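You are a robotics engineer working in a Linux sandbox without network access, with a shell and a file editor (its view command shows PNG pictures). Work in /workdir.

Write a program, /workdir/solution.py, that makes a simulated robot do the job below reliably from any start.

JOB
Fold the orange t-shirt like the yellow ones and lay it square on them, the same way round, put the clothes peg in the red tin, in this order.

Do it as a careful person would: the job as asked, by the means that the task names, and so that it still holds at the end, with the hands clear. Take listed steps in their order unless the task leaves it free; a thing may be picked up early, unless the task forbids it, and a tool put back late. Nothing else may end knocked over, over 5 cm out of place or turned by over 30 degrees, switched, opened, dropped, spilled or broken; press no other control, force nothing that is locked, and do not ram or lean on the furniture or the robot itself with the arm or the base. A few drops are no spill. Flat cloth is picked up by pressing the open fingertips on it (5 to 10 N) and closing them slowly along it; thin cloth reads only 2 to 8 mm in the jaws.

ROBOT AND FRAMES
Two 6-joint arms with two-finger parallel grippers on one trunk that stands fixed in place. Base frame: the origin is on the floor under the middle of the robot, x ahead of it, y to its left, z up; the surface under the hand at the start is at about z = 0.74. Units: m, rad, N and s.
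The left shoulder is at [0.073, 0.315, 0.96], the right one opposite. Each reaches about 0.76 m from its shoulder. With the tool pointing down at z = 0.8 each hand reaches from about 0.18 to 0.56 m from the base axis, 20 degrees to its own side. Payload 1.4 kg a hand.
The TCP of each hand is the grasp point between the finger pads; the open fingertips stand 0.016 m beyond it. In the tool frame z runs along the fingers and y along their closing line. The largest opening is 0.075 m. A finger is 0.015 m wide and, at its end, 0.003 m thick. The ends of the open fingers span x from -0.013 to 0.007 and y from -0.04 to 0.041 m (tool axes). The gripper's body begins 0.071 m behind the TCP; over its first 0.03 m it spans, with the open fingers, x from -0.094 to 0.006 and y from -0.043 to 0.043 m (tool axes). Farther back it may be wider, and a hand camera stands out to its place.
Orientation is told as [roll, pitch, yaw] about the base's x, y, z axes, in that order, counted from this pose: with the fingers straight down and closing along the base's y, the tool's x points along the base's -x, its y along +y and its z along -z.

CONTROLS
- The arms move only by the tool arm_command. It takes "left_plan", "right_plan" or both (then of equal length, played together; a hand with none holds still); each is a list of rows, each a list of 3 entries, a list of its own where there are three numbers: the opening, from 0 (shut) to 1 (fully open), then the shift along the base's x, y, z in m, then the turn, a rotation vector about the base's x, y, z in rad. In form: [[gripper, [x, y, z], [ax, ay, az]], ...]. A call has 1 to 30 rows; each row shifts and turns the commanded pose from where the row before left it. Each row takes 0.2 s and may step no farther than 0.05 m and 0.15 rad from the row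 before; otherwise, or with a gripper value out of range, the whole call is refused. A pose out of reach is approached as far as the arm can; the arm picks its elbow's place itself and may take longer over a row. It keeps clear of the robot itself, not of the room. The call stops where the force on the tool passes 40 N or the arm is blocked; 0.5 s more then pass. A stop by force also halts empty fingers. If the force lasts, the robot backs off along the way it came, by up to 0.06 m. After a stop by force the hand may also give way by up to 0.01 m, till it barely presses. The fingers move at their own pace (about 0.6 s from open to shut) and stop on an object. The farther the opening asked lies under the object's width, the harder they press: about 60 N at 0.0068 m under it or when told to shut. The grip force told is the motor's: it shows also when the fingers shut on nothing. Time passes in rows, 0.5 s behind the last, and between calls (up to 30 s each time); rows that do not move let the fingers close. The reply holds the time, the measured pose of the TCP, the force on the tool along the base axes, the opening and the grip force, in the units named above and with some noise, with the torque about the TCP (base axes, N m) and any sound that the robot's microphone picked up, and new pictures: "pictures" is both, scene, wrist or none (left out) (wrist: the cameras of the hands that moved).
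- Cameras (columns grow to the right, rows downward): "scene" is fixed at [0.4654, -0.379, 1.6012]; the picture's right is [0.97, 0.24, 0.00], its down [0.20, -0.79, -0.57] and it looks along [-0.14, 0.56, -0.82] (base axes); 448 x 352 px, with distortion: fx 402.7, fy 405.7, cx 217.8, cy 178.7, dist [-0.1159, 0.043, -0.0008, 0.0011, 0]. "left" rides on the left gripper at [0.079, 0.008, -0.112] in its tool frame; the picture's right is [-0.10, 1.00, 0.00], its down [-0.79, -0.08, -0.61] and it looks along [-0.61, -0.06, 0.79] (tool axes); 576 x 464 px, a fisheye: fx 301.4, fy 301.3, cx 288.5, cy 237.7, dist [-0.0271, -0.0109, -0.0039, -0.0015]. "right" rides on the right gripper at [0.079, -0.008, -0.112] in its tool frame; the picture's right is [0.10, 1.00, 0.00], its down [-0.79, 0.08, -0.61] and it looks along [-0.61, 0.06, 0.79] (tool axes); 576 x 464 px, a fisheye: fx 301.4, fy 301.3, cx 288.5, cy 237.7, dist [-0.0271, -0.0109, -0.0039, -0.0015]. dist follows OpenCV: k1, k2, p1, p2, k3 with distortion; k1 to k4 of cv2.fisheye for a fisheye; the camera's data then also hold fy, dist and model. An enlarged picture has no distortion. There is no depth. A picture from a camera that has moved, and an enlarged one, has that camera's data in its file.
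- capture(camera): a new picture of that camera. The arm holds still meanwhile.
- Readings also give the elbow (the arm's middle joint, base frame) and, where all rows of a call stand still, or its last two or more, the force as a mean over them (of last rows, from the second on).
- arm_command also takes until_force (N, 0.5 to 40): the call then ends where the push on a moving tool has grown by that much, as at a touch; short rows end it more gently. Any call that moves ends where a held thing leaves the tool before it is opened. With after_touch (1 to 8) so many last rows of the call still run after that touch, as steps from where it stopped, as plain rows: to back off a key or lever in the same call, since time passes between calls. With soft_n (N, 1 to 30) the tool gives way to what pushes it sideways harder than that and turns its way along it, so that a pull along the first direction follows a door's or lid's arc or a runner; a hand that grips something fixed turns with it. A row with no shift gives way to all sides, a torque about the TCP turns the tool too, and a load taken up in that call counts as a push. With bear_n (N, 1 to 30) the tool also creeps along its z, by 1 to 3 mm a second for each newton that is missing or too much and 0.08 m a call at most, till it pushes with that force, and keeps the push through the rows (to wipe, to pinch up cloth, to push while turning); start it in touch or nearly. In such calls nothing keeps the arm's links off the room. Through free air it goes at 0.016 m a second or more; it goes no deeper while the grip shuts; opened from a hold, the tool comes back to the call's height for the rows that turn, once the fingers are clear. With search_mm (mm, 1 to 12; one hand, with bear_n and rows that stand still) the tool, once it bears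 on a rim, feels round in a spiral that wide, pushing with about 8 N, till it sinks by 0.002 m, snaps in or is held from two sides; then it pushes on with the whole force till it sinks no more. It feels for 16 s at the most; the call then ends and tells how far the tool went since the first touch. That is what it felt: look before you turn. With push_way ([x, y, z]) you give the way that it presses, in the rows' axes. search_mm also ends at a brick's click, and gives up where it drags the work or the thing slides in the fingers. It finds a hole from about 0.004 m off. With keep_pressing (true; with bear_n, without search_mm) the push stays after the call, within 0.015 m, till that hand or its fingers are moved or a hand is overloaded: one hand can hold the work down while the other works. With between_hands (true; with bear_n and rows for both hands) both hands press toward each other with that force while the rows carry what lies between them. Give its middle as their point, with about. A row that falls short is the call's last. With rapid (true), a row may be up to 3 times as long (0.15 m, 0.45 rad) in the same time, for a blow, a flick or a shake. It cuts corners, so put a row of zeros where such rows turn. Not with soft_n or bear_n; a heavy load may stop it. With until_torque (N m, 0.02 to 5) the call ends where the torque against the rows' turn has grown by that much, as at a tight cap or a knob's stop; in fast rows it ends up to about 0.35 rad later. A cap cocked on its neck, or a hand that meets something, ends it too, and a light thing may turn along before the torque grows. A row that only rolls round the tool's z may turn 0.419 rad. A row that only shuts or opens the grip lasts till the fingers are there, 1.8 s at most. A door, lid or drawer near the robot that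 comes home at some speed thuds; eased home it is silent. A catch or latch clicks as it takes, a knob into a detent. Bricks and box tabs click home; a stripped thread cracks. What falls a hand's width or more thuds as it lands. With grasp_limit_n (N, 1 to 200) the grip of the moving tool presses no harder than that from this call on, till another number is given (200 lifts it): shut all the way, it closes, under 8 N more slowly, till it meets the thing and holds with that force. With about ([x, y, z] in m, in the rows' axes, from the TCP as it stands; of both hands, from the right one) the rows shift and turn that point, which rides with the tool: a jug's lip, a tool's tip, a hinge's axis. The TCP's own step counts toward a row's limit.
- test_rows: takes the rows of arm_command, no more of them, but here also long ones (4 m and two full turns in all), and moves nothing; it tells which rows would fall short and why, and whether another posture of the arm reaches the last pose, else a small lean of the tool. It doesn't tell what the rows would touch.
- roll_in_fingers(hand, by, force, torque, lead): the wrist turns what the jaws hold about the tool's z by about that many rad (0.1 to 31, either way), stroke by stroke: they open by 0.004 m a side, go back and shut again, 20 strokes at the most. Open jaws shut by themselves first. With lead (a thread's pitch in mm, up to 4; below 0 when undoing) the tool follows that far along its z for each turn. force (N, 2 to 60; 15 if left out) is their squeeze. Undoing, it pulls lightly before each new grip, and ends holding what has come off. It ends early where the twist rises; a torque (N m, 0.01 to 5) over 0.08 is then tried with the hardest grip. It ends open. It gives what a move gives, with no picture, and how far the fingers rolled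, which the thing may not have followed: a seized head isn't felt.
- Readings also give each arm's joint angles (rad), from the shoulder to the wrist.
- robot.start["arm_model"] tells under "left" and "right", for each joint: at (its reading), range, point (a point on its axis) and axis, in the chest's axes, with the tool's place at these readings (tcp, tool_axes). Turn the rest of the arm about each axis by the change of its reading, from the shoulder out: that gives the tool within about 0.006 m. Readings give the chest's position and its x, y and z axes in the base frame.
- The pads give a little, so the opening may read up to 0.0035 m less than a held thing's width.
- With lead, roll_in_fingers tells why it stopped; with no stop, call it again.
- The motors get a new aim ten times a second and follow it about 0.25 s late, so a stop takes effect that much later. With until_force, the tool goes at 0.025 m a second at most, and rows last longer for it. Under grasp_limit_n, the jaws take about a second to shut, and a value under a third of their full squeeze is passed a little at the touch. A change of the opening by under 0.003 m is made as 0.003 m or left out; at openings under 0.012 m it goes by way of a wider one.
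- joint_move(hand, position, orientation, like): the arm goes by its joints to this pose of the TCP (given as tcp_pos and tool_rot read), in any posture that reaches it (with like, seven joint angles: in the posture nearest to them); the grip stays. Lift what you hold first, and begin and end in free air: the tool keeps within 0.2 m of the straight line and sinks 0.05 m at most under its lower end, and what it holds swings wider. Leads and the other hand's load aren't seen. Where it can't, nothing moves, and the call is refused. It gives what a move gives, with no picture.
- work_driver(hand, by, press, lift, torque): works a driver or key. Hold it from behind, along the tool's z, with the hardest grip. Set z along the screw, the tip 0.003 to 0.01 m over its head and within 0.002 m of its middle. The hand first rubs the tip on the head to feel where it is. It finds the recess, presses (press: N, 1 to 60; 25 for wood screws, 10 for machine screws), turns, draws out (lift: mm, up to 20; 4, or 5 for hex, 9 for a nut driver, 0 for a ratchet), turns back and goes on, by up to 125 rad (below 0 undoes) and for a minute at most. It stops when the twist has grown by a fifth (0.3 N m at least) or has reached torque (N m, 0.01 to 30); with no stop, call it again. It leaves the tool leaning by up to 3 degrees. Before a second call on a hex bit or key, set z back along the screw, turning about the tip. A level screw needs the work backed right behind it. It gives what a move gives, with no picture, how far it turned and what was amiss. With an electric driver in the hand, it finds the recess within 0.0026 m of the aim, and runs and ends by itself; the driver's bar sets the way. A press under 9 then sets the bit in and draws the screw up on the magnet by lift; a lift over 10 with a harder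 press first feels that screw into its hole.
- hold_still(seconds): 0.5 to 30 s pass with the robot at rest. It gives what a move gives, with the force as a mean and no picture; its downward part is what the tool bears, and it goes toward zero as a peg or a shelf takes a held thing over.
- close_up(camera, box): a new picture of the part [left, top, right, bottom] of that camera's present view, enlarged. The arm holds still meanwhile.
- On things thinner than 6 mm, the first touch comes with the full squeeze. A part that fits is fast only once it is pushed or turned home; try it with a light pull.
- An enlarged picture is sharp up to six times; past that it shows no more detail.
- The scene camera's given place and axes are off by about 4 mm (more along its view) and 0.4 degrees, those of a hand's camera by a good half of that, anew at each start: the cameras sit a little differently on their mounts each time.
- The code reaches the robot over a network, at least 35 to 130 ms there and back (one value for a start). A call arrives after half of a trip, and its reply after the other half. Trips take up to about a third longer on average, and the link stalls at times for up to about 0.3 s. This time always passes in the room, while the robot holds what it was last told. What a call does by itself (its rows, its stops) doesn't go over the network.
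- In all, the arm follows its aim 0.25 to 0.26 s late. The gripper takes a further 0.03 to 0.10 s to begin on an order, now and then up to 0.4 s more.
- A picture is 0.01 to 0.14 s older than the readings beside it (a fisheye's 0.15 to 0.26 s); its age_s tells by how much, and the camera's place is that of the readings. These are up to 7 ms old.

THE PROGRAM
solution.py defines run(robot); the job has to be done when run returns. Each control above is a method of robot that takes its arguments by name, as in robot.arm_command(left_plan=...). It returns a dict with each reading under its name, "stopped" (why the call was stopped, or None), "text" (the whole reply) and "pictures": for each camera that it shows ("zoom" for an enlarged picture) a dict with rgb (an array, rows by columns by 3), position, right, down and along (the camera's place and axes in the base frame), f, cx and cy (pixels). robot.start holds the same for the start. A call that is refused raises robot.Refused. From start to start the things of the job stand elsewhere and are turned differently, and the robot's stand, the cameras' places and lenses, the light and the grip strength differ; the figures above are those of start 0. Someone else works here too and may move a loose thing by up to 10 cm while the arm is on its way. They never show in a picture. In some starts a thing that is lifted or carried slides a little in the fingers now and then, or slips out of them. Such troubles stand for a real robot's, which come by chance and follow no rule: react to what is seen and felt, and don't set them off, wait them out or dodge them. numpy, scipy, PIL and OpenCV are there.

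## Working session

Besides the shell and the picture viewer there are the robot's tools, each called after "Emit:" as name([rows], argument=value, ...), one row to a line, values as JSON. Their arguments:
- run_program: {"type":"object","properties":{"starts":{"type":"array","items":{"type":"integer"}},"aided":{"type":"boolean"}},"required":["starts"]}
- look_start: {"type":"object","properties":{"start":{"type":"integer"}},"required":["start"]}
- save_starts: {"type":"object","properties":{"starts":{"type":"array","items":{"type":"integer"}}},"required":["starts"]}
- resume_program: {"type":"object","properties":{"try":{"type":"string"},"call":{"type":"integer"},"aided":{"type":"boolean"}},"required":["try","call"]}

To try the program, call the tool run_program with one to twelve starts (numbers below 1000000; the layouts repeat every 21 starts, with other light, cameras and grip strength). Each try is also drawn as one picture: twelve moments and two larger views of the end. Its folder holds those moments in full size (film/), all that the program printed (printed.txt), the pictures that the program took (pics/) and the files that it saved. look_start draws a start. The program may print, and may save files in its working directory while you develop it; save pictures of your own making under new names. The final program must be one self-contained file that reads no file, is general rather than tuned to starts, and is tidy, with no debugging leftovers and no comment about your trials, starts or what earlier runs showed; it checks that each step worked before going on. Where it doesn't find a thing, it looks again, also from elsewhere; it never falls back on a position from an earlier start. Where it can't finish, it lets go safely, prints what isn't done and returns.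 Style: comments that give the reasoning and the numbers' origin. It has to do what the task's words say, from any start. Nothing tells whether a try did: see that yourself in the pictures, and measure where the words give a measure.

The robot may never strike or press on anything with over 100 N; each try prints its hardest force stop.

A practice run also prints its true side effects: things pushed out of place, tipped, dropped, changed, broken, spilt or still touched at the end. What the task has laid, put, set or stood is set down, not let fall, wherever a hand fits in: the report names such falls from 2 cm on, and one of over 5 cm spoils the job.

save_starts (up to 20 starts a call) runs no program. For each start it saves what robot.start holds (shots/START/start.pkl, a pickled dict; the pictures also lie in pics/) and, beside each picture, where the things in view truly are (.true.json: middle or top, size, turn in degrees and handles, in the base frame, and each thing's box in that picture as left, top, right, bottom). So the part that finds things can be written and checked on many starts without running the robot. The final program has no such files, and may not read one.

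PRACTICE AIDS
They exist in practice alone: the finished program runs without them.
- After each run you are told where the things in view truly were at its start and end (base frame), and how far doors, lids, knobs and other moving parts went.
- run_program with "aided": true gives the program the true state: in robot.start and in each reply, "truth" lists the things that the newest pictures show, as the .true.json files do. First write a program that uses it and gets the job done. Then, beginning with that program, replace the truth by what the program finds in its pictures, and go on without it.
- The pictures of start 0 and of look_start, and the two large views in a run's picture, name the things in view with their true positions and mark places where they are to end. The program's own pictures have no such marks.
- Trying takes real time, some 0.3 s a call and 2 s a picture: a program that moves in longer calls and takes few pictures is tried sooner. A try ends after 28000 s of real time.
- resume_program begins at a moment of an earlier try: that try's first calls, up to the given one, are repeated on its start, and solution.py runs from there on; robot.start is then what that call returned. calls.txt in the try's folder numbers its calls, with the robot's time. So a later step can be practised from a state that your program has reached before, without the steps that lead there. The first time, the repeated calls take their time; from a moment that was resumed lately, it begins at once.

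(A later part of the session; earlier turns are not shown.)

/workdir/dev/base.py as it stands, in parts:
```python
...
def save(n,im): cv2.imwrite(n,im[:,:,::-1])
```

```bash
cat /workdir/dev/fin/c_steps.py
```

```text
# ---------------------------------------------------------------------- getting about and looking

# Parked, the hands are beside the table and out of the scene camera's way. They go there and come
# back by way of GATE, over the table and above the railing, whose top is at z = 0.89.
PARK = {'left': (np.array([0.2, 0.55, 1.0]), tool(1.0)), 'right': (np.array([0.22, -0.52, 0.93]), tool(-0.9))}
GATE = {'left': (np.array([0.33, 0.3, 1.0]), tool()), 'right': (np.array([0.35, -0.3, 0.95]), tool())}
# A raster of the table within the left arm's reach, one view of its camera apart.
RASTER = [Frame((x, y)) for y in (0.28, 0.05) for x in (0.5, 0.68, 0.32)]


def parked(rig, hand):
    return np.linalg.norm(rig.pose(hand)[0] - PARK[hand][0]) < 0.06


def park(rig, aside=0 * UP):
    """Draw the hands up, first a little aside if asked, and take them out of the way."""
    ways = {}
    for hand in HANDS:
        if not parked(rig, hand):
            tip, R = rig.pose(hand)
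            above = np.r_[(tip + aside)[:2], max(0.9, tip[2] + 0.05)]
            ways[hand] = [(tip + aside + 0.04 * UP, R), (above, R), GATE[hand], PARK[hand]]
    if ways:
        rig.move(**ways)


def let_go(rig):
    """Lower whatever is held until it rests, open the fingers and park."""
    for _ in range(2):  # a touch of one hand ends the call for both
        ways = {}
        for hand in HANDS:
            tip, R = rig.pose(hand)
            room = (tip + hand_points(0) @ R.T)[:, 2].min() - TABLE - 0.015
            if rig.grip[hand] == 0 and room > 0.015:
                ways[hand] = [rig.as_read(hand, (tip - room * UP, R))]
        if ways:
            rig.follow(ways, 0.1, 0.014, until_force=10)
    shut = [hand for hand in HANDS if rig.grip[hand] == 0]
    if shut:
        rig.jaws(shut, [0.42])
    park(rig)


def vantage(hand, target, distance, yaw=None):
    """A pose whose camera looks down on a point from about this distance, clear of the fingers."""
    way = target - BASE[hand]
    outward = bearing(way)
    yaw = outward if yaw is None else np.clip(yaw, outward - 1.8, outward + 1.8)
    # At this height an upright tool reaches 0.42 m out; what lies beyond is seen at a slant.
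    tip = target + (distance + LENS[2]) * UP - max(0, level_length(way) - 0.42) * heading(outward)
    pitch = 0.0
    for _ in range(5):
        # The view is free from the tool's axis to the fingers, 32 degrees off it: aim in between.
        R = lean(hand, tip, tool(yaw, pitch), 0.018)
        x, _, z = (target - tip) @ R - LENS
        pitch += np.arctan2(-x, z) - 0.23
    return tip, R


def look_from(rig, hand, pose):
    rig.move(**{hand: [GATE[hand], pose] if parked(rig, hand) and hand == 'right' else [pose]})
    return rig.look(hand)


def locate(rig, name, fit, view, leads):
    """Find a thing with the left hand's camera: where the leads say, else all over the table.

    fit(pic, frame) seeks it near a frame, and view(frame) is the pose to look from. Gives the
    thing's frame and the picture.
    """
    for lead in leads + RASTER:
        for _ in range(2):
            pic = look_from(rig, 'left', view(lead))
            found = fit(pic, lead)
            if found.misfit > ROUGH:
                break
            if found.misfit < GOOD and level_length(found.frame.origin - lead.origin) < 0.08:
                return found.frame, pic
            lead = found.frame
    raise Stuck(f'{name} is not to be seen')


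def pinch(rig, opening, least, thickness=0.0, **poses):
    """Pinch up cloth at these poses and raise it by 2 cm; True if every hand holds some.

    A hand that has less than least between its fingers tries again, pressing harder. Friction adds
    some 3 N to the force aimed for, which makes it the 5 to 10 N that cloth needs.
    """
    rig.grip.update(dict.fromkeys(poses, opening))
    todo = poses
    for force in (4.5, 6.0, 7.5):
        def raised(height):
            return {hand: (tip + height * UP, R) for hand, (tip, R) in todo.items()}

        if any(rig.grip[hand] == 0 for hand in todo):
            rig.jaws(todo, [opening])
        # Coming straight down sets every joint's friction the way that the press expects it.
        high, low = raised(0.04 + thickness), raised(0.02 + thickness)
        rig.move(0.15, **{hand: [high[hand], high[hand], low[hand]] for hand in todo})
        rig.press(force, **raised(0.004 + thickness / 2))
        # The jaws close by 4 mm a row. A ridge of cloth that gives way between them can end the call.
        if not rig.jaws(todo, [*np.arange(opening - 0.05, 0.15, -0.05), 0, 0, 0], sink=0.0001):
            rig.jaws(todo, [0, 0, 0])
        rig.move(0.1, **{hand: [pose] for hand, pose in raised(0.02).items()})
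        todo = {hand: pose for hand, pose in todo.items() if rig.width(hand) < least}
        if not todo:
            break
    return all(rig.holds(hand, SOME_CLOTH) for hand in poses)


def check_cloth_held(rig):
    if not all(rig.holds(hand, SOME_CLOTH) for hand in HANDS):
        raise Stuck('the shirt has slipped out of the fingers')


# ------------------------------------------------------------------- folding the shirt's sides under

# What cloth reads in the jaws: the front alone 1.9 mm, front and back 2.6 mm or more, the strip 5 to 8.5.
SOME_CLOTH, BOTH_LAYERS, ALL_LAYERS = 0.001, 0.00245, 0.004
# The pinches, as u and v on the shirt: 3 cm inside hem and shoulder seam, and half the pile's width
# from the middle, less the 8 mm that the round of the fold adds; at the shoulder the sleeve adds 3 more.
HEM, SHOULDER = np.array([0.03, 0.086]), np.array([0.40, 0.083])
# Where the pinched line is laid down: clear of the pile, and with the whole swing within reach.
BENCH = Frame((0.30, 0.085), np.radians(-18))
# Views for the calibration: x, y and height from the shirt's middle, then yaw and pitch in degrees.
# They differ in every joint, so that each joint's error shows, and resemble the working poses.
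VIEWS = {'right': [(-0.05, 0.045, 0.2, -80, 15), (-0.02, 0, 0.2, 0, 0), (0.09, 0.115, 0.16, 20, 35),
                   (-0.04, -0.075, 0.15, 72, 40), (-0.12, 0.195, 0.2, 70, 15)],
         'left': [(-0.05, 0, 0.2, 60, 10), (-0.17, 0.095, 0.15, 0, -6), (0, 0.125, 0.2, -90, 5),
                  (0, 0.195, 0.15, -108, 38), (-0.19, 0.29, 0.2, -85, 25)]}


def find_shirt(rig):
    """The flat shirt's frame: from the scene camera, else from either hand's, high over the table."""
    found = fit_shirt(rig.overview((0.15, 0.8), (-0.5, 0.2)))
    for hand, y in (('right', -0.2), ('left', 0.0)):
        if found.misfit > GOOD:
            found = fit_shirt(look_from(rig, hand, vantage(hand, np.array([0.45, y, TABLE]), 0.46)))
            park(rig)
    if found.misfit > GOOD:
        raise Stuck('the orange shirt is not to be seen lying flat')
    return found.frame


def calibrate(rig, shirt):
    """Find both arms' errors from views of the shirt. Gives its frame as they see it, or None."""
    pics = []
    rig.grip = dict.fromkeys(HANDS, NARROW)
    for hand, views in VIEWS.items():
        way = [GATE[hand]]
        for x, y, height, yaw, pitch in views:
            tip = shirt.at(0.23, 0, height) + [x, y, 0]
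            outward = bearing(tip - BASE[hand])
            R = tool(np.clip(np.radians(yaw), outward - 1.7, outward + 1.7), np.radians(pitch))
            rig.move(**{hand: way + [(tip, R)]})
            pics.append(rig.look(hand))
            way = []
        if hand == 'right':
            rig.move(right=[GATE[hand], PARK[hand]])
    solution = solve_errors(pics, shirt)
    if solution is None:
        return None
    rig.errors, shirt = solution
    return shirt


def shoulder_pose(shirt):
    """The right hand's most upright pose at the shoulder pinch, with its jaws closing across the shirt."""
    tip = shirt.at(*SHOULDER)
    outward = bearing(tip - BASE['right'])
    # Heading straight outward reaches farthest; start halfway between that and the shirt's direction.
    shares, pitches = combinations(np.arange(0, 1.01, 0.1), np.arange(0.3, 1.3, 0.03))
    twists = shares * (outward - shirt.angle) / 2
    options = np.array(list(map(tool, (outward + shirt.angle) / 2 + twists, pitches)))
    beyond = strain_rising('right', tip, options, 0.018, 0.04)
    return tip, options[np.argmin(pitches + 0.7 * abs(twists) + 1e4 * beyond)]


def take_up(rig, shirt):
    """Pinch the hem with the left hand and the shoulder with the right. False if that has failed."""
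    opening = 0.55  # 41 mm gather both layers, yet use up little of the shirt's width
    rig.grip = dict.fromkeys(HANDS, opening)
    # The left hand goes to look at the hem's corner; the right one waits beside the shoulder.
    left = [(np.array([0.32, 0.15, 0.95]), tool(-0.5)), (shirt.at(0.06, 0.09, 0.12), tool(shirt.angle, -0.2))]
    right = [(np.array([0.38, -0.4, 0.93]), tool(-0.3, 0.3)), (np.array([0.5, -0.32, 0.9]), tool(0, 0.5))]
    rig.move(0.24, left=left, right=right)
    seen = match(rig.look('left'), SHIRT, shirt, (0.03, 0.05), 0.25, 0.03, steps(0.06, 0.01), 0.055, pull=0.1)
    hem = seen.frame.at(*HEM)
    if seen.misfit > ROUGH or level_length(hem - shirt.at(*HEM)) > 0.02:
        return False
    # Near the robot the fingers point back at it, so that the camera stays clear of the plate.
    pitch = np.interp(hem[0], [0.19, 0.28], [-0.45, -0.15])
    if not pinch(rig, opening, BOTH_LAYERS, left=(hem, tool(shirt.angle, pitch))):
        return False

    # Beyond 0.62 m the right hand lies too flat to pinch, so the left draws the shirt nearer, as far
    # as the plate allows. It then rolls its body outward, to make room for the right arm.
    draw = 0.0
    while (level_length(shirt.at(*SHOULDER) - draw * shirt.u - BASE['right']) > 0.62
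           and hem[0] - draw * shirt.u[0] > 0.23):
        draw += 0.005
    rig.move(0.1, left=[(hem - draw * shirt.u + 0.025 * UP, tool(shirt.angle - 0.05, -0.3, -0.1)),
                        (hem - (draw - 0.012) * shirt.u + 0.035 * UP, tool(shirt.angle - 0.1, -0.3, -0.6))])
    shirt = shirt.moved(-draw, 0)

    # Pinching and drawing shift and turn the cloth, by up to 5 cm here, so the shoulder is measured anew.
    tip, R = shoulder_pose(shirt)
    pic = look_from(rig, 'right', (tip + 0.14 * UP - 0.03 * shirt.v, R))
    seen = match(pic, SHIRT, shirt, (0.39, 0.06), 0.2, 0.05, steps(0.2, 0.02), 0.022, pull=0.1)
    shoulder = seen.frame.at(*SHOULDER)
    if seen.misfit > ROUGH or level_length(shoulder - tip) > 0.065:
        return False
    shirt = Frame(shoulder, shirt.angle).moved(*-SHOULDER)
    return pinch(rig, opening, BOTH_LAYERS, right=shoulder_pose(shirt))


def lay_on_sides(rig):
    """Lift the pinched shirt and lay it down on both its sides. Gives about where the strip lies."""
    hem, shoulder = (rig.pose(hand)[0] for hand in HANDS)
    start, angle = Frame((hem + shoulder) / 2).origin, bearing(shoulder - hem)
    # The 0.37 m of cloth between the pinches are drawn taut, so that the fold comes out straight.
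    length = max(np.linalg.norm(shoulder - hem), 0.365) + 0.008

    def line(middle, angle, rise, pitch, roll):
        """Both hands' poses; the shoulder is higher by rise. pitch and roll are the left hand's."""
        half = heading(angle) * np.sqrt(length ** 2 - rise ** 2) / 2 + rise / 2 * UP
        return (middle - half, tool(angle, pitch, roll)), (middle + half, tool(angle + 0.25, 0.55))

    def over_bench(v, height, rise=0.0, roll=0.0):
        return line(BENCH.at(length / 2, v, height), BENCH.angle, rise, -0.25, roll)

    # With the shoulder at 0.355 m the right side hangs free: its sleeve reaches 0.325 m down.
    top = BENCH.at(length / 2 - 0.03, 0.045)
    lift = [line(start + (top - start) * k + (0.1 + 0.235 * k) * UP, angle + (BENCH.angle - angle) * k,
                 0.04 * k, -0.3 + 0.05 * k, -0.5 * (1 - k)) for k in (0.25, 0.5, 0.75, 1)]
    rig.move_both([line(start + [0, 0.01, 0.08], angle - 0.05, 0, -0.3, -0.55)] + lift, 0.15)
    check_cloth_held(rig)

    # Going down to the right lays the right side out on the table. The hands go farther sideways than
    # down, most of all as the sleeve lands, so that it trails flat to the left and does not buckle.
    # The turning point fixes the right fold: what still hangs there, and the round of the fold, become
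    # the strip's top. The left hand rolls outward, out of the right arm's way.
    rig.move_both([line(top + 0.315 * UP, BENCH.angle, 0.04, -0.25, 0), over_bench(-0.025, 0.29, 0.03),
                   over_bench(-0.11, 0.225, 0.01, -0.3), over_bench(-0.191, 0.157, 0, -0.45)], 0.1)
    check_cloth_held(rig)
    # Coming back lays the front over it, while the left side, hanging ahead, is swept underneath.
    rig.move_both([over_bench(-0.163, 0.151, 0, -0.35), over_bench(-0.077, 0.088, 0, -0.1),
                   over_bench(-0.02, 0.03), over_bench(0, 0.018)], 0.1)
    rig.jaws(HANDS, [0.35])
    park(rig, aside=0.015 * BENCH.v)
    return BENCH.moved(-HEM[0], -0.08)


def fold_sides(rig):
    """Fold the flat shirt into a strip, and give about where that lies."""
    rig.move(left=[PARK['left']], right=[PARK['right']])
    for _ in range(3):
        shirt = find_shirt(rig)
        if not rig.errors['left'].any():
            shirt = calibrate(rig, shirt)
        if shirt and take_up(rig, shirt):
            return lay_on_sides(rig)
        let_go(rig)
    raise Stuck('the shirt could not be taken up')


def measure_strip(rig, guess):
    """Check that the sides have gone under, and give the strip's frame and width."""
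    for yaw, distance in ((guess.angle + np.pi / 2, 0.39), (guess.angle, 0.46)):
        found = fit_strip(look_from(rig, 'right', vantage('right', guess.at(0.21, 0), distance, yaw)), guess)
        if found:
            strip, length, width = found
            # Still as long as the shirt, and as wide as the pile, each to within 4 cm.
            if abs(length - SHIRT.outline[:, 0].max()) < 0.04 and abs(width - PILE_SIZE[1]) < 0.04:
                return strip, width
    raise Stuck('the sides of the shirt have not folded under evenly')


# --------------------------------------------------------------- folding the strip onto the pile

TAUT = 0.004    # by this each hand moves out from its pinch, so that the fold stays straight
# The pinches lie this far to the left of the strip's middle. The right one then holds the outer
# flap, the shirt's right side, nearer to its free edge, so that its sleeve does not swing out.
OFF_MIDDLE = 0.01


def strip_pair(frame, u, v, height, left_tilt, right_tilt, roll=0):
    """Poses for both hands, v to either side of a frame's line, with the jaws closing along it.

    The fingers lean in by the tilts, which keeps the hands' bodies apart. Where reach or the plate
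    demand it, a hand twists toward the line's direction, rolls about the fold or (the right one)
    leans in more, as little as will do. Angles are in degrees.
    """
    poses = []
    for hand, side, tilt in (('left', 1, left_tilt), ('right', -1, right_tilt)):
        tip = frame.at(u, side * v, height)
< truncated lines 297-302 >
...)
                + 100 * np.maximum(0, 0.02 + clash(tip, options, hand_points(0), [PLATE])))
        poses.append((tip, options[np.argmin(cost)]))
    return poses


def pile_from_scene(rig):
    return fit_pile(rig.overview((0.12, 0.56), (0.1, 0.6)), Frame((0.32, 0.3)))


def pile_view(pile, turn=-np.pi / 2):
    return vantage('left', pile.at(0, 0, PILE_TOP), 0.34, pile.angle + turn)


def find_pile(rig):
    """The pile's frame as the left arm sees it, and the scene camera's fit of it."""
    rig.grip['left'] = NARROW
    from_scene = pile_from_scene(rig)
    leads = [from_scene.frame] if from_scene.misfit < ROUGH else []
    return locate(rig, 'the yellow pile', fit_pile, pile_view, leads)[0], from_scene


def plate_overlap(pile, from_scene):
    """By how much a shirt laid on the pile would come nearer than 1 cm to the robot's plate."""
    x = pile.origin[0]
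    if from_scene.misfit < GOOD:
        # The two cameras err independently. The scene's sees the pile's front, and puts it 7 mm out.
        x = (x + from_scene.frame.origin[0] - 0.007) / 2
    # The packet's nearest corner, which is rounded, lies 0.113 m behind the centre and 0.085 m aside.
    nearest = x - 0.113 * np.cos(pile.angle) - 0.085 * abs(np.sin(pile.angle))
    return max(0.0, PLATE.half_u + 0.01 - nearest)


def lift_strip(rig, fold, reach):
    """Pinch the strip at reach to either side of the fold's frame, and lift it until it hangs double."""
    rig.grip = dict.fromkeys(HANDS, 0.3)
    left, right = strip_pair(fold, 0, 0.1, 0.13, 38, 40)
    rig.move(left=[(np.array([0.42, 0.22, 0.95]), tool(-1.0, 0.3)), left], right=[right, right])
    # The jaws open wide, to gather the layers underneath too.
    left, right = strip_pair(fold, 0, reach, 0, 38, 40)
    if not pinch(rig, 0.9, ALL_LAYERS, thickness=0.005, left=left, right=right):
        raise Stuck('the fingers get no hold of the strip')
    # At 0.29 m both halves, 0.22 m long, hang clear of the table and the pile.
    rig.move_both([strip_pair(fold, 0, reach + TAUT, 0.1, 44, 45),
                   strip_pair(fold, -0.02, reach + TAUT, 0.29, 50, 50)], 0.1)
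    check_cloth_held(rig)


def lay_strip(rig, goal, last, reach):
    """Set the hanging ends on the goal's collar edge, lay the fold back to u = last, and let go."""
    def above(frame, u, height, left_tilt, roll=0, wider=0.0):
        return strip_pair(frame, u, reach + TAUT + wider, PILE_TOP + height, left_tilt, 52, roll)

    # The right hand leans more than the left, which makes the cloth hang and land to the left of
    # the hands' middle; the hands keep to the right by as much, at the touch, halfway and at the end.
    touch, halfway, end = goal.moved(0, -0.013), goal.moved(0, -0.009, -0.015), goal.moved(0, -0.003, -0.035)
    rig.move_both([above(touch, 0.14, 0.25, 50), above(touch, 0.14, 0.225, 50)], 0.15)
    check_cloth_held(rig)
    # From the touch the hands come back and down on a slack curve, which does not drag the ends.
    # The left one straightens up on the way, to keep off the railing.
    rig.move_both([above(touch, 0.13, 0.2, 50), above(touch, 0.08, 0.175, 50), above(halfway, 0, 0.11, 45),
                   above(end, last + 0.02, 0.065, 28, 5), above(end, last, 0.04, 15, 5)], 0.08)
    rig.jaws(HANDS, [0.3, 0.4])
    rig.move_both([above(end, last - 0.005, 0.08, 15, 5, 0.01),
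                   above(end, last + 0.01, 0.16, 15, 5, 0.03)], 0.1)


def smooth_fold(rig, packet, u):
    """Pat down the fold's corners, which stand 1 cm too high where the jaws have gathered them."""
    rig.grip['left'] = 1.0
    R = tool(packet.angle, -0.3)    # the fingers point back, so that the camera clears the plate
    for v in (0.04, -0.04):
        rig.move(0.15, left=[(packet.at(u, v, PILE_TOP + height), R) for height in (0.09, 0.03)])
        rig.press(3.0, left=(packet.at(u, v, PILE_TOP + 0.012), R))
        rig.move(0.1, left=[(packet.at(u, v, PILE_TOP + 0.08), R)])


def fold_onto_pile(rig, strip, width, pile, from_scene):
    """Lift the strip by its middle, lay it doubled on the pile, and check how it lies."""
    # A pile that close to the plate gets its shirt a little shorter, farther out and straighter,
    # each by well under the job's 2.5 cm, so that the robot does not touch the shirt at the end.
    overlap = plate_overlap(pile, from_scene)
    shorter, farther = min(0.35 * overlap, 0.007), min(0.5 * overlap, 0.011)
    straighter = -np.sign(pile.angle) * min(1.8 * overlap, 0.04, abs(pile.angle))
    # The fold lies 6 mm short of the strip's middle, so that the collar half covers the hem half. Its
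    # line is turned a little, since the left hand, when pressing, ends 2 mm nearer the hem than the right.
    fold = strip.moved(0.219 + shorter, OFF_MIDDLE, -0.02)
    # The pinches are some 36 mm inside the edges, where both sides lie under them.
    reach = max(0.054, width / 2 - 0.036)
    lift_strip(rig, fold, reach)

    # This is the last view of the pile before the shirt hides it: follow it if it has been moved.
    now = pile_from_scene(rig)
    shift = now.frame.origin - from_scene.frame.origin
    if max(now.misfit, from_scene.misfit) < GOOD and level_length(shift) > 0.015:
        pile = Frame(pile.origin + shift, pile.angle + now.frame.angle - from_scene.frame.angle)

    # The hands stop 38 mm short of the near edge: the ridge in the jaws unrolls that far. Patting
    # spreads the fold by a further 5 mm, and by less if it is done farther in.
    goal = pile.moved(0.003 + farther, 0, straighter)
    lay_strip(rig, goal.moved(0, OFF_MIDDLE), -0.076 + shorter, reach)
    rig.move(left=[(goal.at(-0.06, 0.05, 0.2), tool(goal.angle - 0.8, -0.1))] * 2,
             right=[(np.array([0.34, -0.1, 0.95]), tool(0.8)), PARK['right']])
    smooth_fold(rig, goal, -0.085 + 3 * shorter)

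    for turn in (-np.pi / 2, 0):
        if lies_square(look_from(rig, 'left', pile_view(pile, turn)), pile):
            return pile
    raise Stuck('the folded shirt does not lie square on the pile')


# --------------------------------------------------------------------------- the peg and the tin

PEG_OPENING = 0.6   # 45 mm leave 14 mm either side of the peg for errors
PEG_HELD = 0.008    # half the peg's width


def railing(y):
    """The railing along the table's left edge, which is 0.44 m or more out, and beyond this y."""
    return Block(Frame((0.4, max(0.44, y) + 0.2)), 1.0, 0.2, 0.15)


def peg_orientations(yaws, rolls, pitches):
    """Like tool(), for arrays, but rolled about the level line of the heading: the peg's own axis."""
    return (rot(np.outer(yaws, UP)) @ rot(np.outer(rolls, [1, 0, 0]))
            @ rot(np.outer(pitches, [0, -1, 0])) @ DOWN)


def locate_box(rig, name, fit, view, last=None):
    """Find the peg or the tin: where it was last seen, else where the scene camera shows it."""
    from_scene = fit(rig.overview((0.3, 0.82), (-0.05, 0.52)), Frame((0.55, 0.24)), 0.3)
    return locate(rig, name, fit, view, [lead for lead in (last, from_scene.frame) if lead])


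def locate_tin(rig, last=None):
    def view(tin):
        # Turned across the arm, as it will be over the tin, the hand has the same errors as there,
        # and its camera sees the tin's floor. It keeps to the side to which it is turned already.
        outward = bearing(tin.origin - BASE['left'])
        side = -1 if rig.reading('left')[1][:, 0] @ heading(outward + np.pi / 2) > 0 else 1
        return tin.at(0, 0, 0.18) - 0.1 * heading(outward), tool(outward + 1.5 * side, 0.05)

    return locate_box(rig, 'the red tin', fit_tin, view, last)


def plan_grasp(peg, tin, pile):
    """The orientation, and its pitch, that takes the peg by its sides with 15 mm of room all round."""
    skews, flips, rolls, pitches = np.radians(
        combinations(steps(18, 6), [0, 180], steps(48, 4), np.arange(0, 46, 5)))
    options = peg_orientations(peg.angle + flips + skews, rolls, pitches)
    tip = peg.at(0, 0, 0.003)
    blocks = [railing(tip[1] + 0.05), Block(pile, *(PILE_SIZE / 2 + 0.01), PILE_TOP + 0.038),
              Block(tin, TIN.length / 2, TIN.width / 2, TIN.height)]
    beyond = strain_rising('left', tip, options, 0.018, 0.07)
    depth = clash(tip, options, hand_points(0.075 * PEG_OPENING), blocks)
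    # Best is square to the peg, pitched by 15 degrees so that the gripper's body stands over the
    # fingers, and with the camera, which stands out farthest, away from the railing.
    cost = (3 * skews ** 2 + 1.5 * rolls ** 2 + 0.5 * (pitches - np.radians(15)) ** 2
            + 0.2 * (options[:, 1, 0] > 0) + 1e3 * beyond + 30 * np.maximum(0, 0.015 + depth))
    best = np.argmin(cost)
    if beyond[best] > 0.018 or depth[best] > 0.02:
        raise Stuck('the peg lies where the hand cannot get at it')
    return options[best], pitches[best]


def plan_release(tin, pitch, R):
    """The pose that brings the held peg lowest into the tin, with room for it and for the fingers.

    A far tin is reached only with the hand rolled over, its lower finger just above the near rim.
    The peg may then also dip by 10 degrees, which lets the hand stand more upright.
    """
    skews, rolls, dips, us, vs, lifts = combinations(
        np.radians(steps(36, 12)), np.radians(steps(60, 3)), np.radians([0, 10]),
        steps(0.012, 0.012), steps(0.02, 0.01), [0, 0.006, 0.012])
    flip = np.pi * (R[:, 0] @ tin.u > 0)
    options = peg_orientations(tin.angle + flip + skews, rolls, pitch - dips)
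    # The floor is 4 mm up and the peg reaches 3 mm below the tips; rolled, the lower finger does more.
    heights = 0.012 + 0.012 * abs(np.sin(rolls)) + 0.02 * dips + lifts
    tips = tin.at(us[:, None], vs[:, None], heights[:, None])
    # The walls, 3 mm thick, are taken as 40 mm so that the depth of a clash with them tells.
    half_u, half_v = TIN.length / 2 + 0.017, TIN.width / 2 + 0.017
    blocks = [railing(tin.origin[1] + 0.09)]
    for side in (1, -1):
        blocks += [Block(tin.moved(side * half_u, 0), 0.02, half_v + 0.02, TIN.height),
                   Block(tin.moved(0, side * half_v), half_u + 0.02, 0.02, TIN.height)]
    peg_ends = np.array([(x, y, 0) for x in (-0.045, 0.045) for y in (-0.009, 0.009)]) @ tool(0, pitch)
    hand, peg = (clash(tips, options, points, blocks) for points in (hand_points(0.03), peg_ends))
    beyond = strain_rising('left', tips, options, 0.016, 0.08)
    # The peg must not land on the rim, whereas a finger that touches it merely stops the soft arm.
    crowding = 60 * np.maximum(0, 0.017 + peg) + 40 * np.maximum(0, hand) + 10 * np.maximum(0, 0.015 + hand)
    awkward = 0.3 * skews ** 2 + 0.2 * rolls ** 2 + 2 * dips ** 2
    best = np.argmin(25 * lifts + awkward + crowding + 1e3 * beyond)
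    if beyond[best] > 0.02:
        raise Stuck('the tin is out of reach')
    return tips[best], options[best]


def take_peg(rig, tin, pile):
    """Pick the peg up. Gives the pitch at which it is held, or None if it is not in the fingers."""
    peg = locate_box(rig, 'the clothes peg', fit_peg, lambda near: vantage('left', near.origin, 0.32))[0]
    R, pitch = plan_grasp(peg, tin, pile)
    tip = peg.at(0, 0, 0.003)
    rig.move(left=[(tip + 0.13 * UP, R), (tip + 0.06 * UP, R)])
    # Seen from the grasping posture, the arm's remaining errors cancel; and the peg may have been moved.
    seen = fit_peg(rig.look('left'), peg, 0.12)
    if seen.misfit > GOOD or level_length(seen.frame.origin - tip) > 0.02 or abs(seen.frame.u @ peg.v) > 0.3:
        rig.move(left=[(tip + 0.16 * UP, R)])
        return None
    tip = seen.frame.at(0, 0, 0.003)
    rig.move(0.1, left=[(tip + 0.04 * UP, R), (tip + 0.02 * UP, R)])
    # The table's height is felt: touch it, then ease off by 3 mm so that the fingers close freely.
    rig.press(1.0, left=(tip, R))
    rig.move(0.05, left=[(np.r_[tip[:2], rig.pose('left')[0][2] + 0.003], R)])
    rig.jaws(['left'], [0, 0, 0], grasp_limit_n=25)
    rig.move(0.1, left=[(tip + 0.1 * UP, R)])
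    return pitch if rig.holds('left', PEG_HELD) else None


def tin_is_there(pic, tin):
    """Whether the red that shows past the fingers lies where the tin is taken to be, to within 2 cm."""
    mask, u, v = footprint(pic, TIN, tin, 0.18)
    within = mask & (abs(u) < TIN.length / 2 + 0.02) & (abs(v) < TIN.width / 2 + 0.02)
    return within.sum() * 1e-6 > 0.25 * TIN.length * TIN.width and within.sum() > 0.93 * mask.sum()


def put_in_tin(rig, tin, pitch):
    """Set the held peg down on the tin's floor, unless it slips out first. Gives the tin's frame."""
    for looks_left in (2, 1, 0):
        tip, R = plan_release(tin, pitch, rig.pose('left')[1])
        rig.move(0.15, within=0.004, left=[(tip + 0.1 * UP, R), (tip + 0.05 * UP, R)])
        if not rig.holds('left', PEG_HELD):
            return tin
        if not looks_left or tin_is_there(rig.look('left'), tin):
            break
        rig.move(0.15, left=[(tip + 0.14 * UP, R)])
        tin = locate_tin(rig, tin)[0]
    rig.move(0.05, left=[(tip - 0.004 * UP, R)])    # coming down slowly, the arm stops 4 mm short
    # A hand that has come to rest on the floor or the rim is eased, or it would spring on opening.
    height = rig.pose('left')[0][2]
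    if height > tip[2] + 0.006:
        tip = np.r_[tip[:2], height + 0.002]
        rig.move(0.05, left=[(tip, R)])
    rig.jaws(['left'], [0.42])  # just free of the peg, and clear of the walls
    # Straight up first: a finger drawn back over the rim would drag the tin along.
    tip = rig.pose('left')[0]
    rig.move(0.08, left=[(tip + 0.04 * UP, R), (tip - 0.03 * R[:, 2] + 0.12 * UP, R)])
    return tin


def stow_peg(rig, pile):
    """Bring the peg into the tin. Each round starts with a look into it, which is also the check."""
    tin = None
    for rounds_left in range(6, -1, -1):
        rig.grip['left'] = PEG_OPENING
        tin, pic = locate_tin(rig, tin)
        if peg_in_tin(pic, tin):
            return
        pitch = take_peg(rig, tin, pile) if rounds_left else None
        if pitch is not None:
            tin = put_in_tin(rig, tin, pitch)
    raise Stuck('the peg has not got into the tin')


# -------------------------------------------------------------------------------------- the job

def run(robot):
    rig = Rig(robot)
    todo = ['fold the orange t-shirt and lay it square on the yellow ones',
            'put the clothes peg in the red tin']
    try:
        guess = fold_sides(rig)
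        pile, from_scene = find_pile(rig)
        strip, width = measure_strip(rig, guess)
        pile = fold_onto_pile(rig, strip, width, pile, from_scene)
        todo.pop(0)
        stow_peg(rig, pile)
        todo.pop(0)
    except (Stuck, robot.Refused) as trouble:
        print(f'Stopped: {trouble}.')
    try:
        let_go(rig)
    except (Stuck, robot.Refused) as trouble:
        print(f'The hands could not be parked: {trouble}.')
    if todo:
        print('Not done: ' + '; '.join(todo) + '.')
    else:
        print('The shirt is on the pile and the peg is in the tin.')
```

```bash
cd /workdir/runs/038_start436; ls pics/*.png | tail -22; python3 - <<'E'
from PIL import Image,ImageDraw
import glob
P=sorted(glob.glob('pics/*.png'))[-15:]
W=Image.new('RGB',(5*380,3*306))
for i,p in enumerate(P):
    im=Image.open(p).convert('RGB').resize((380,306)); ImageDraw.Draw(im).text((4,4),p[5:],fill=(255,255,0)); W.paste(im,(i%5*380,i//5*306))
W.save('/workdir/dev/o436.png')
E
```

```text
pics/036_left.png
pics/040_left.png
pics/044_left.png
pics/054_right.png
pics/068_zoom.png
pics/072_left.png
pics/076_right.png
pics/085_zoom.png
pics/103_left.png
pics/104_zoom.png
pics/107_left.png
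pics/108_zoom.png
pics/112_left.png
pics/115_left.png
pics/122_zoom.png
pics/125_left.png
pics/126_zoom.png
pics/129_left.png
pics/133_left.png
pics/144_left.png
pics/148_zoom.png
pics/152_left.png
```

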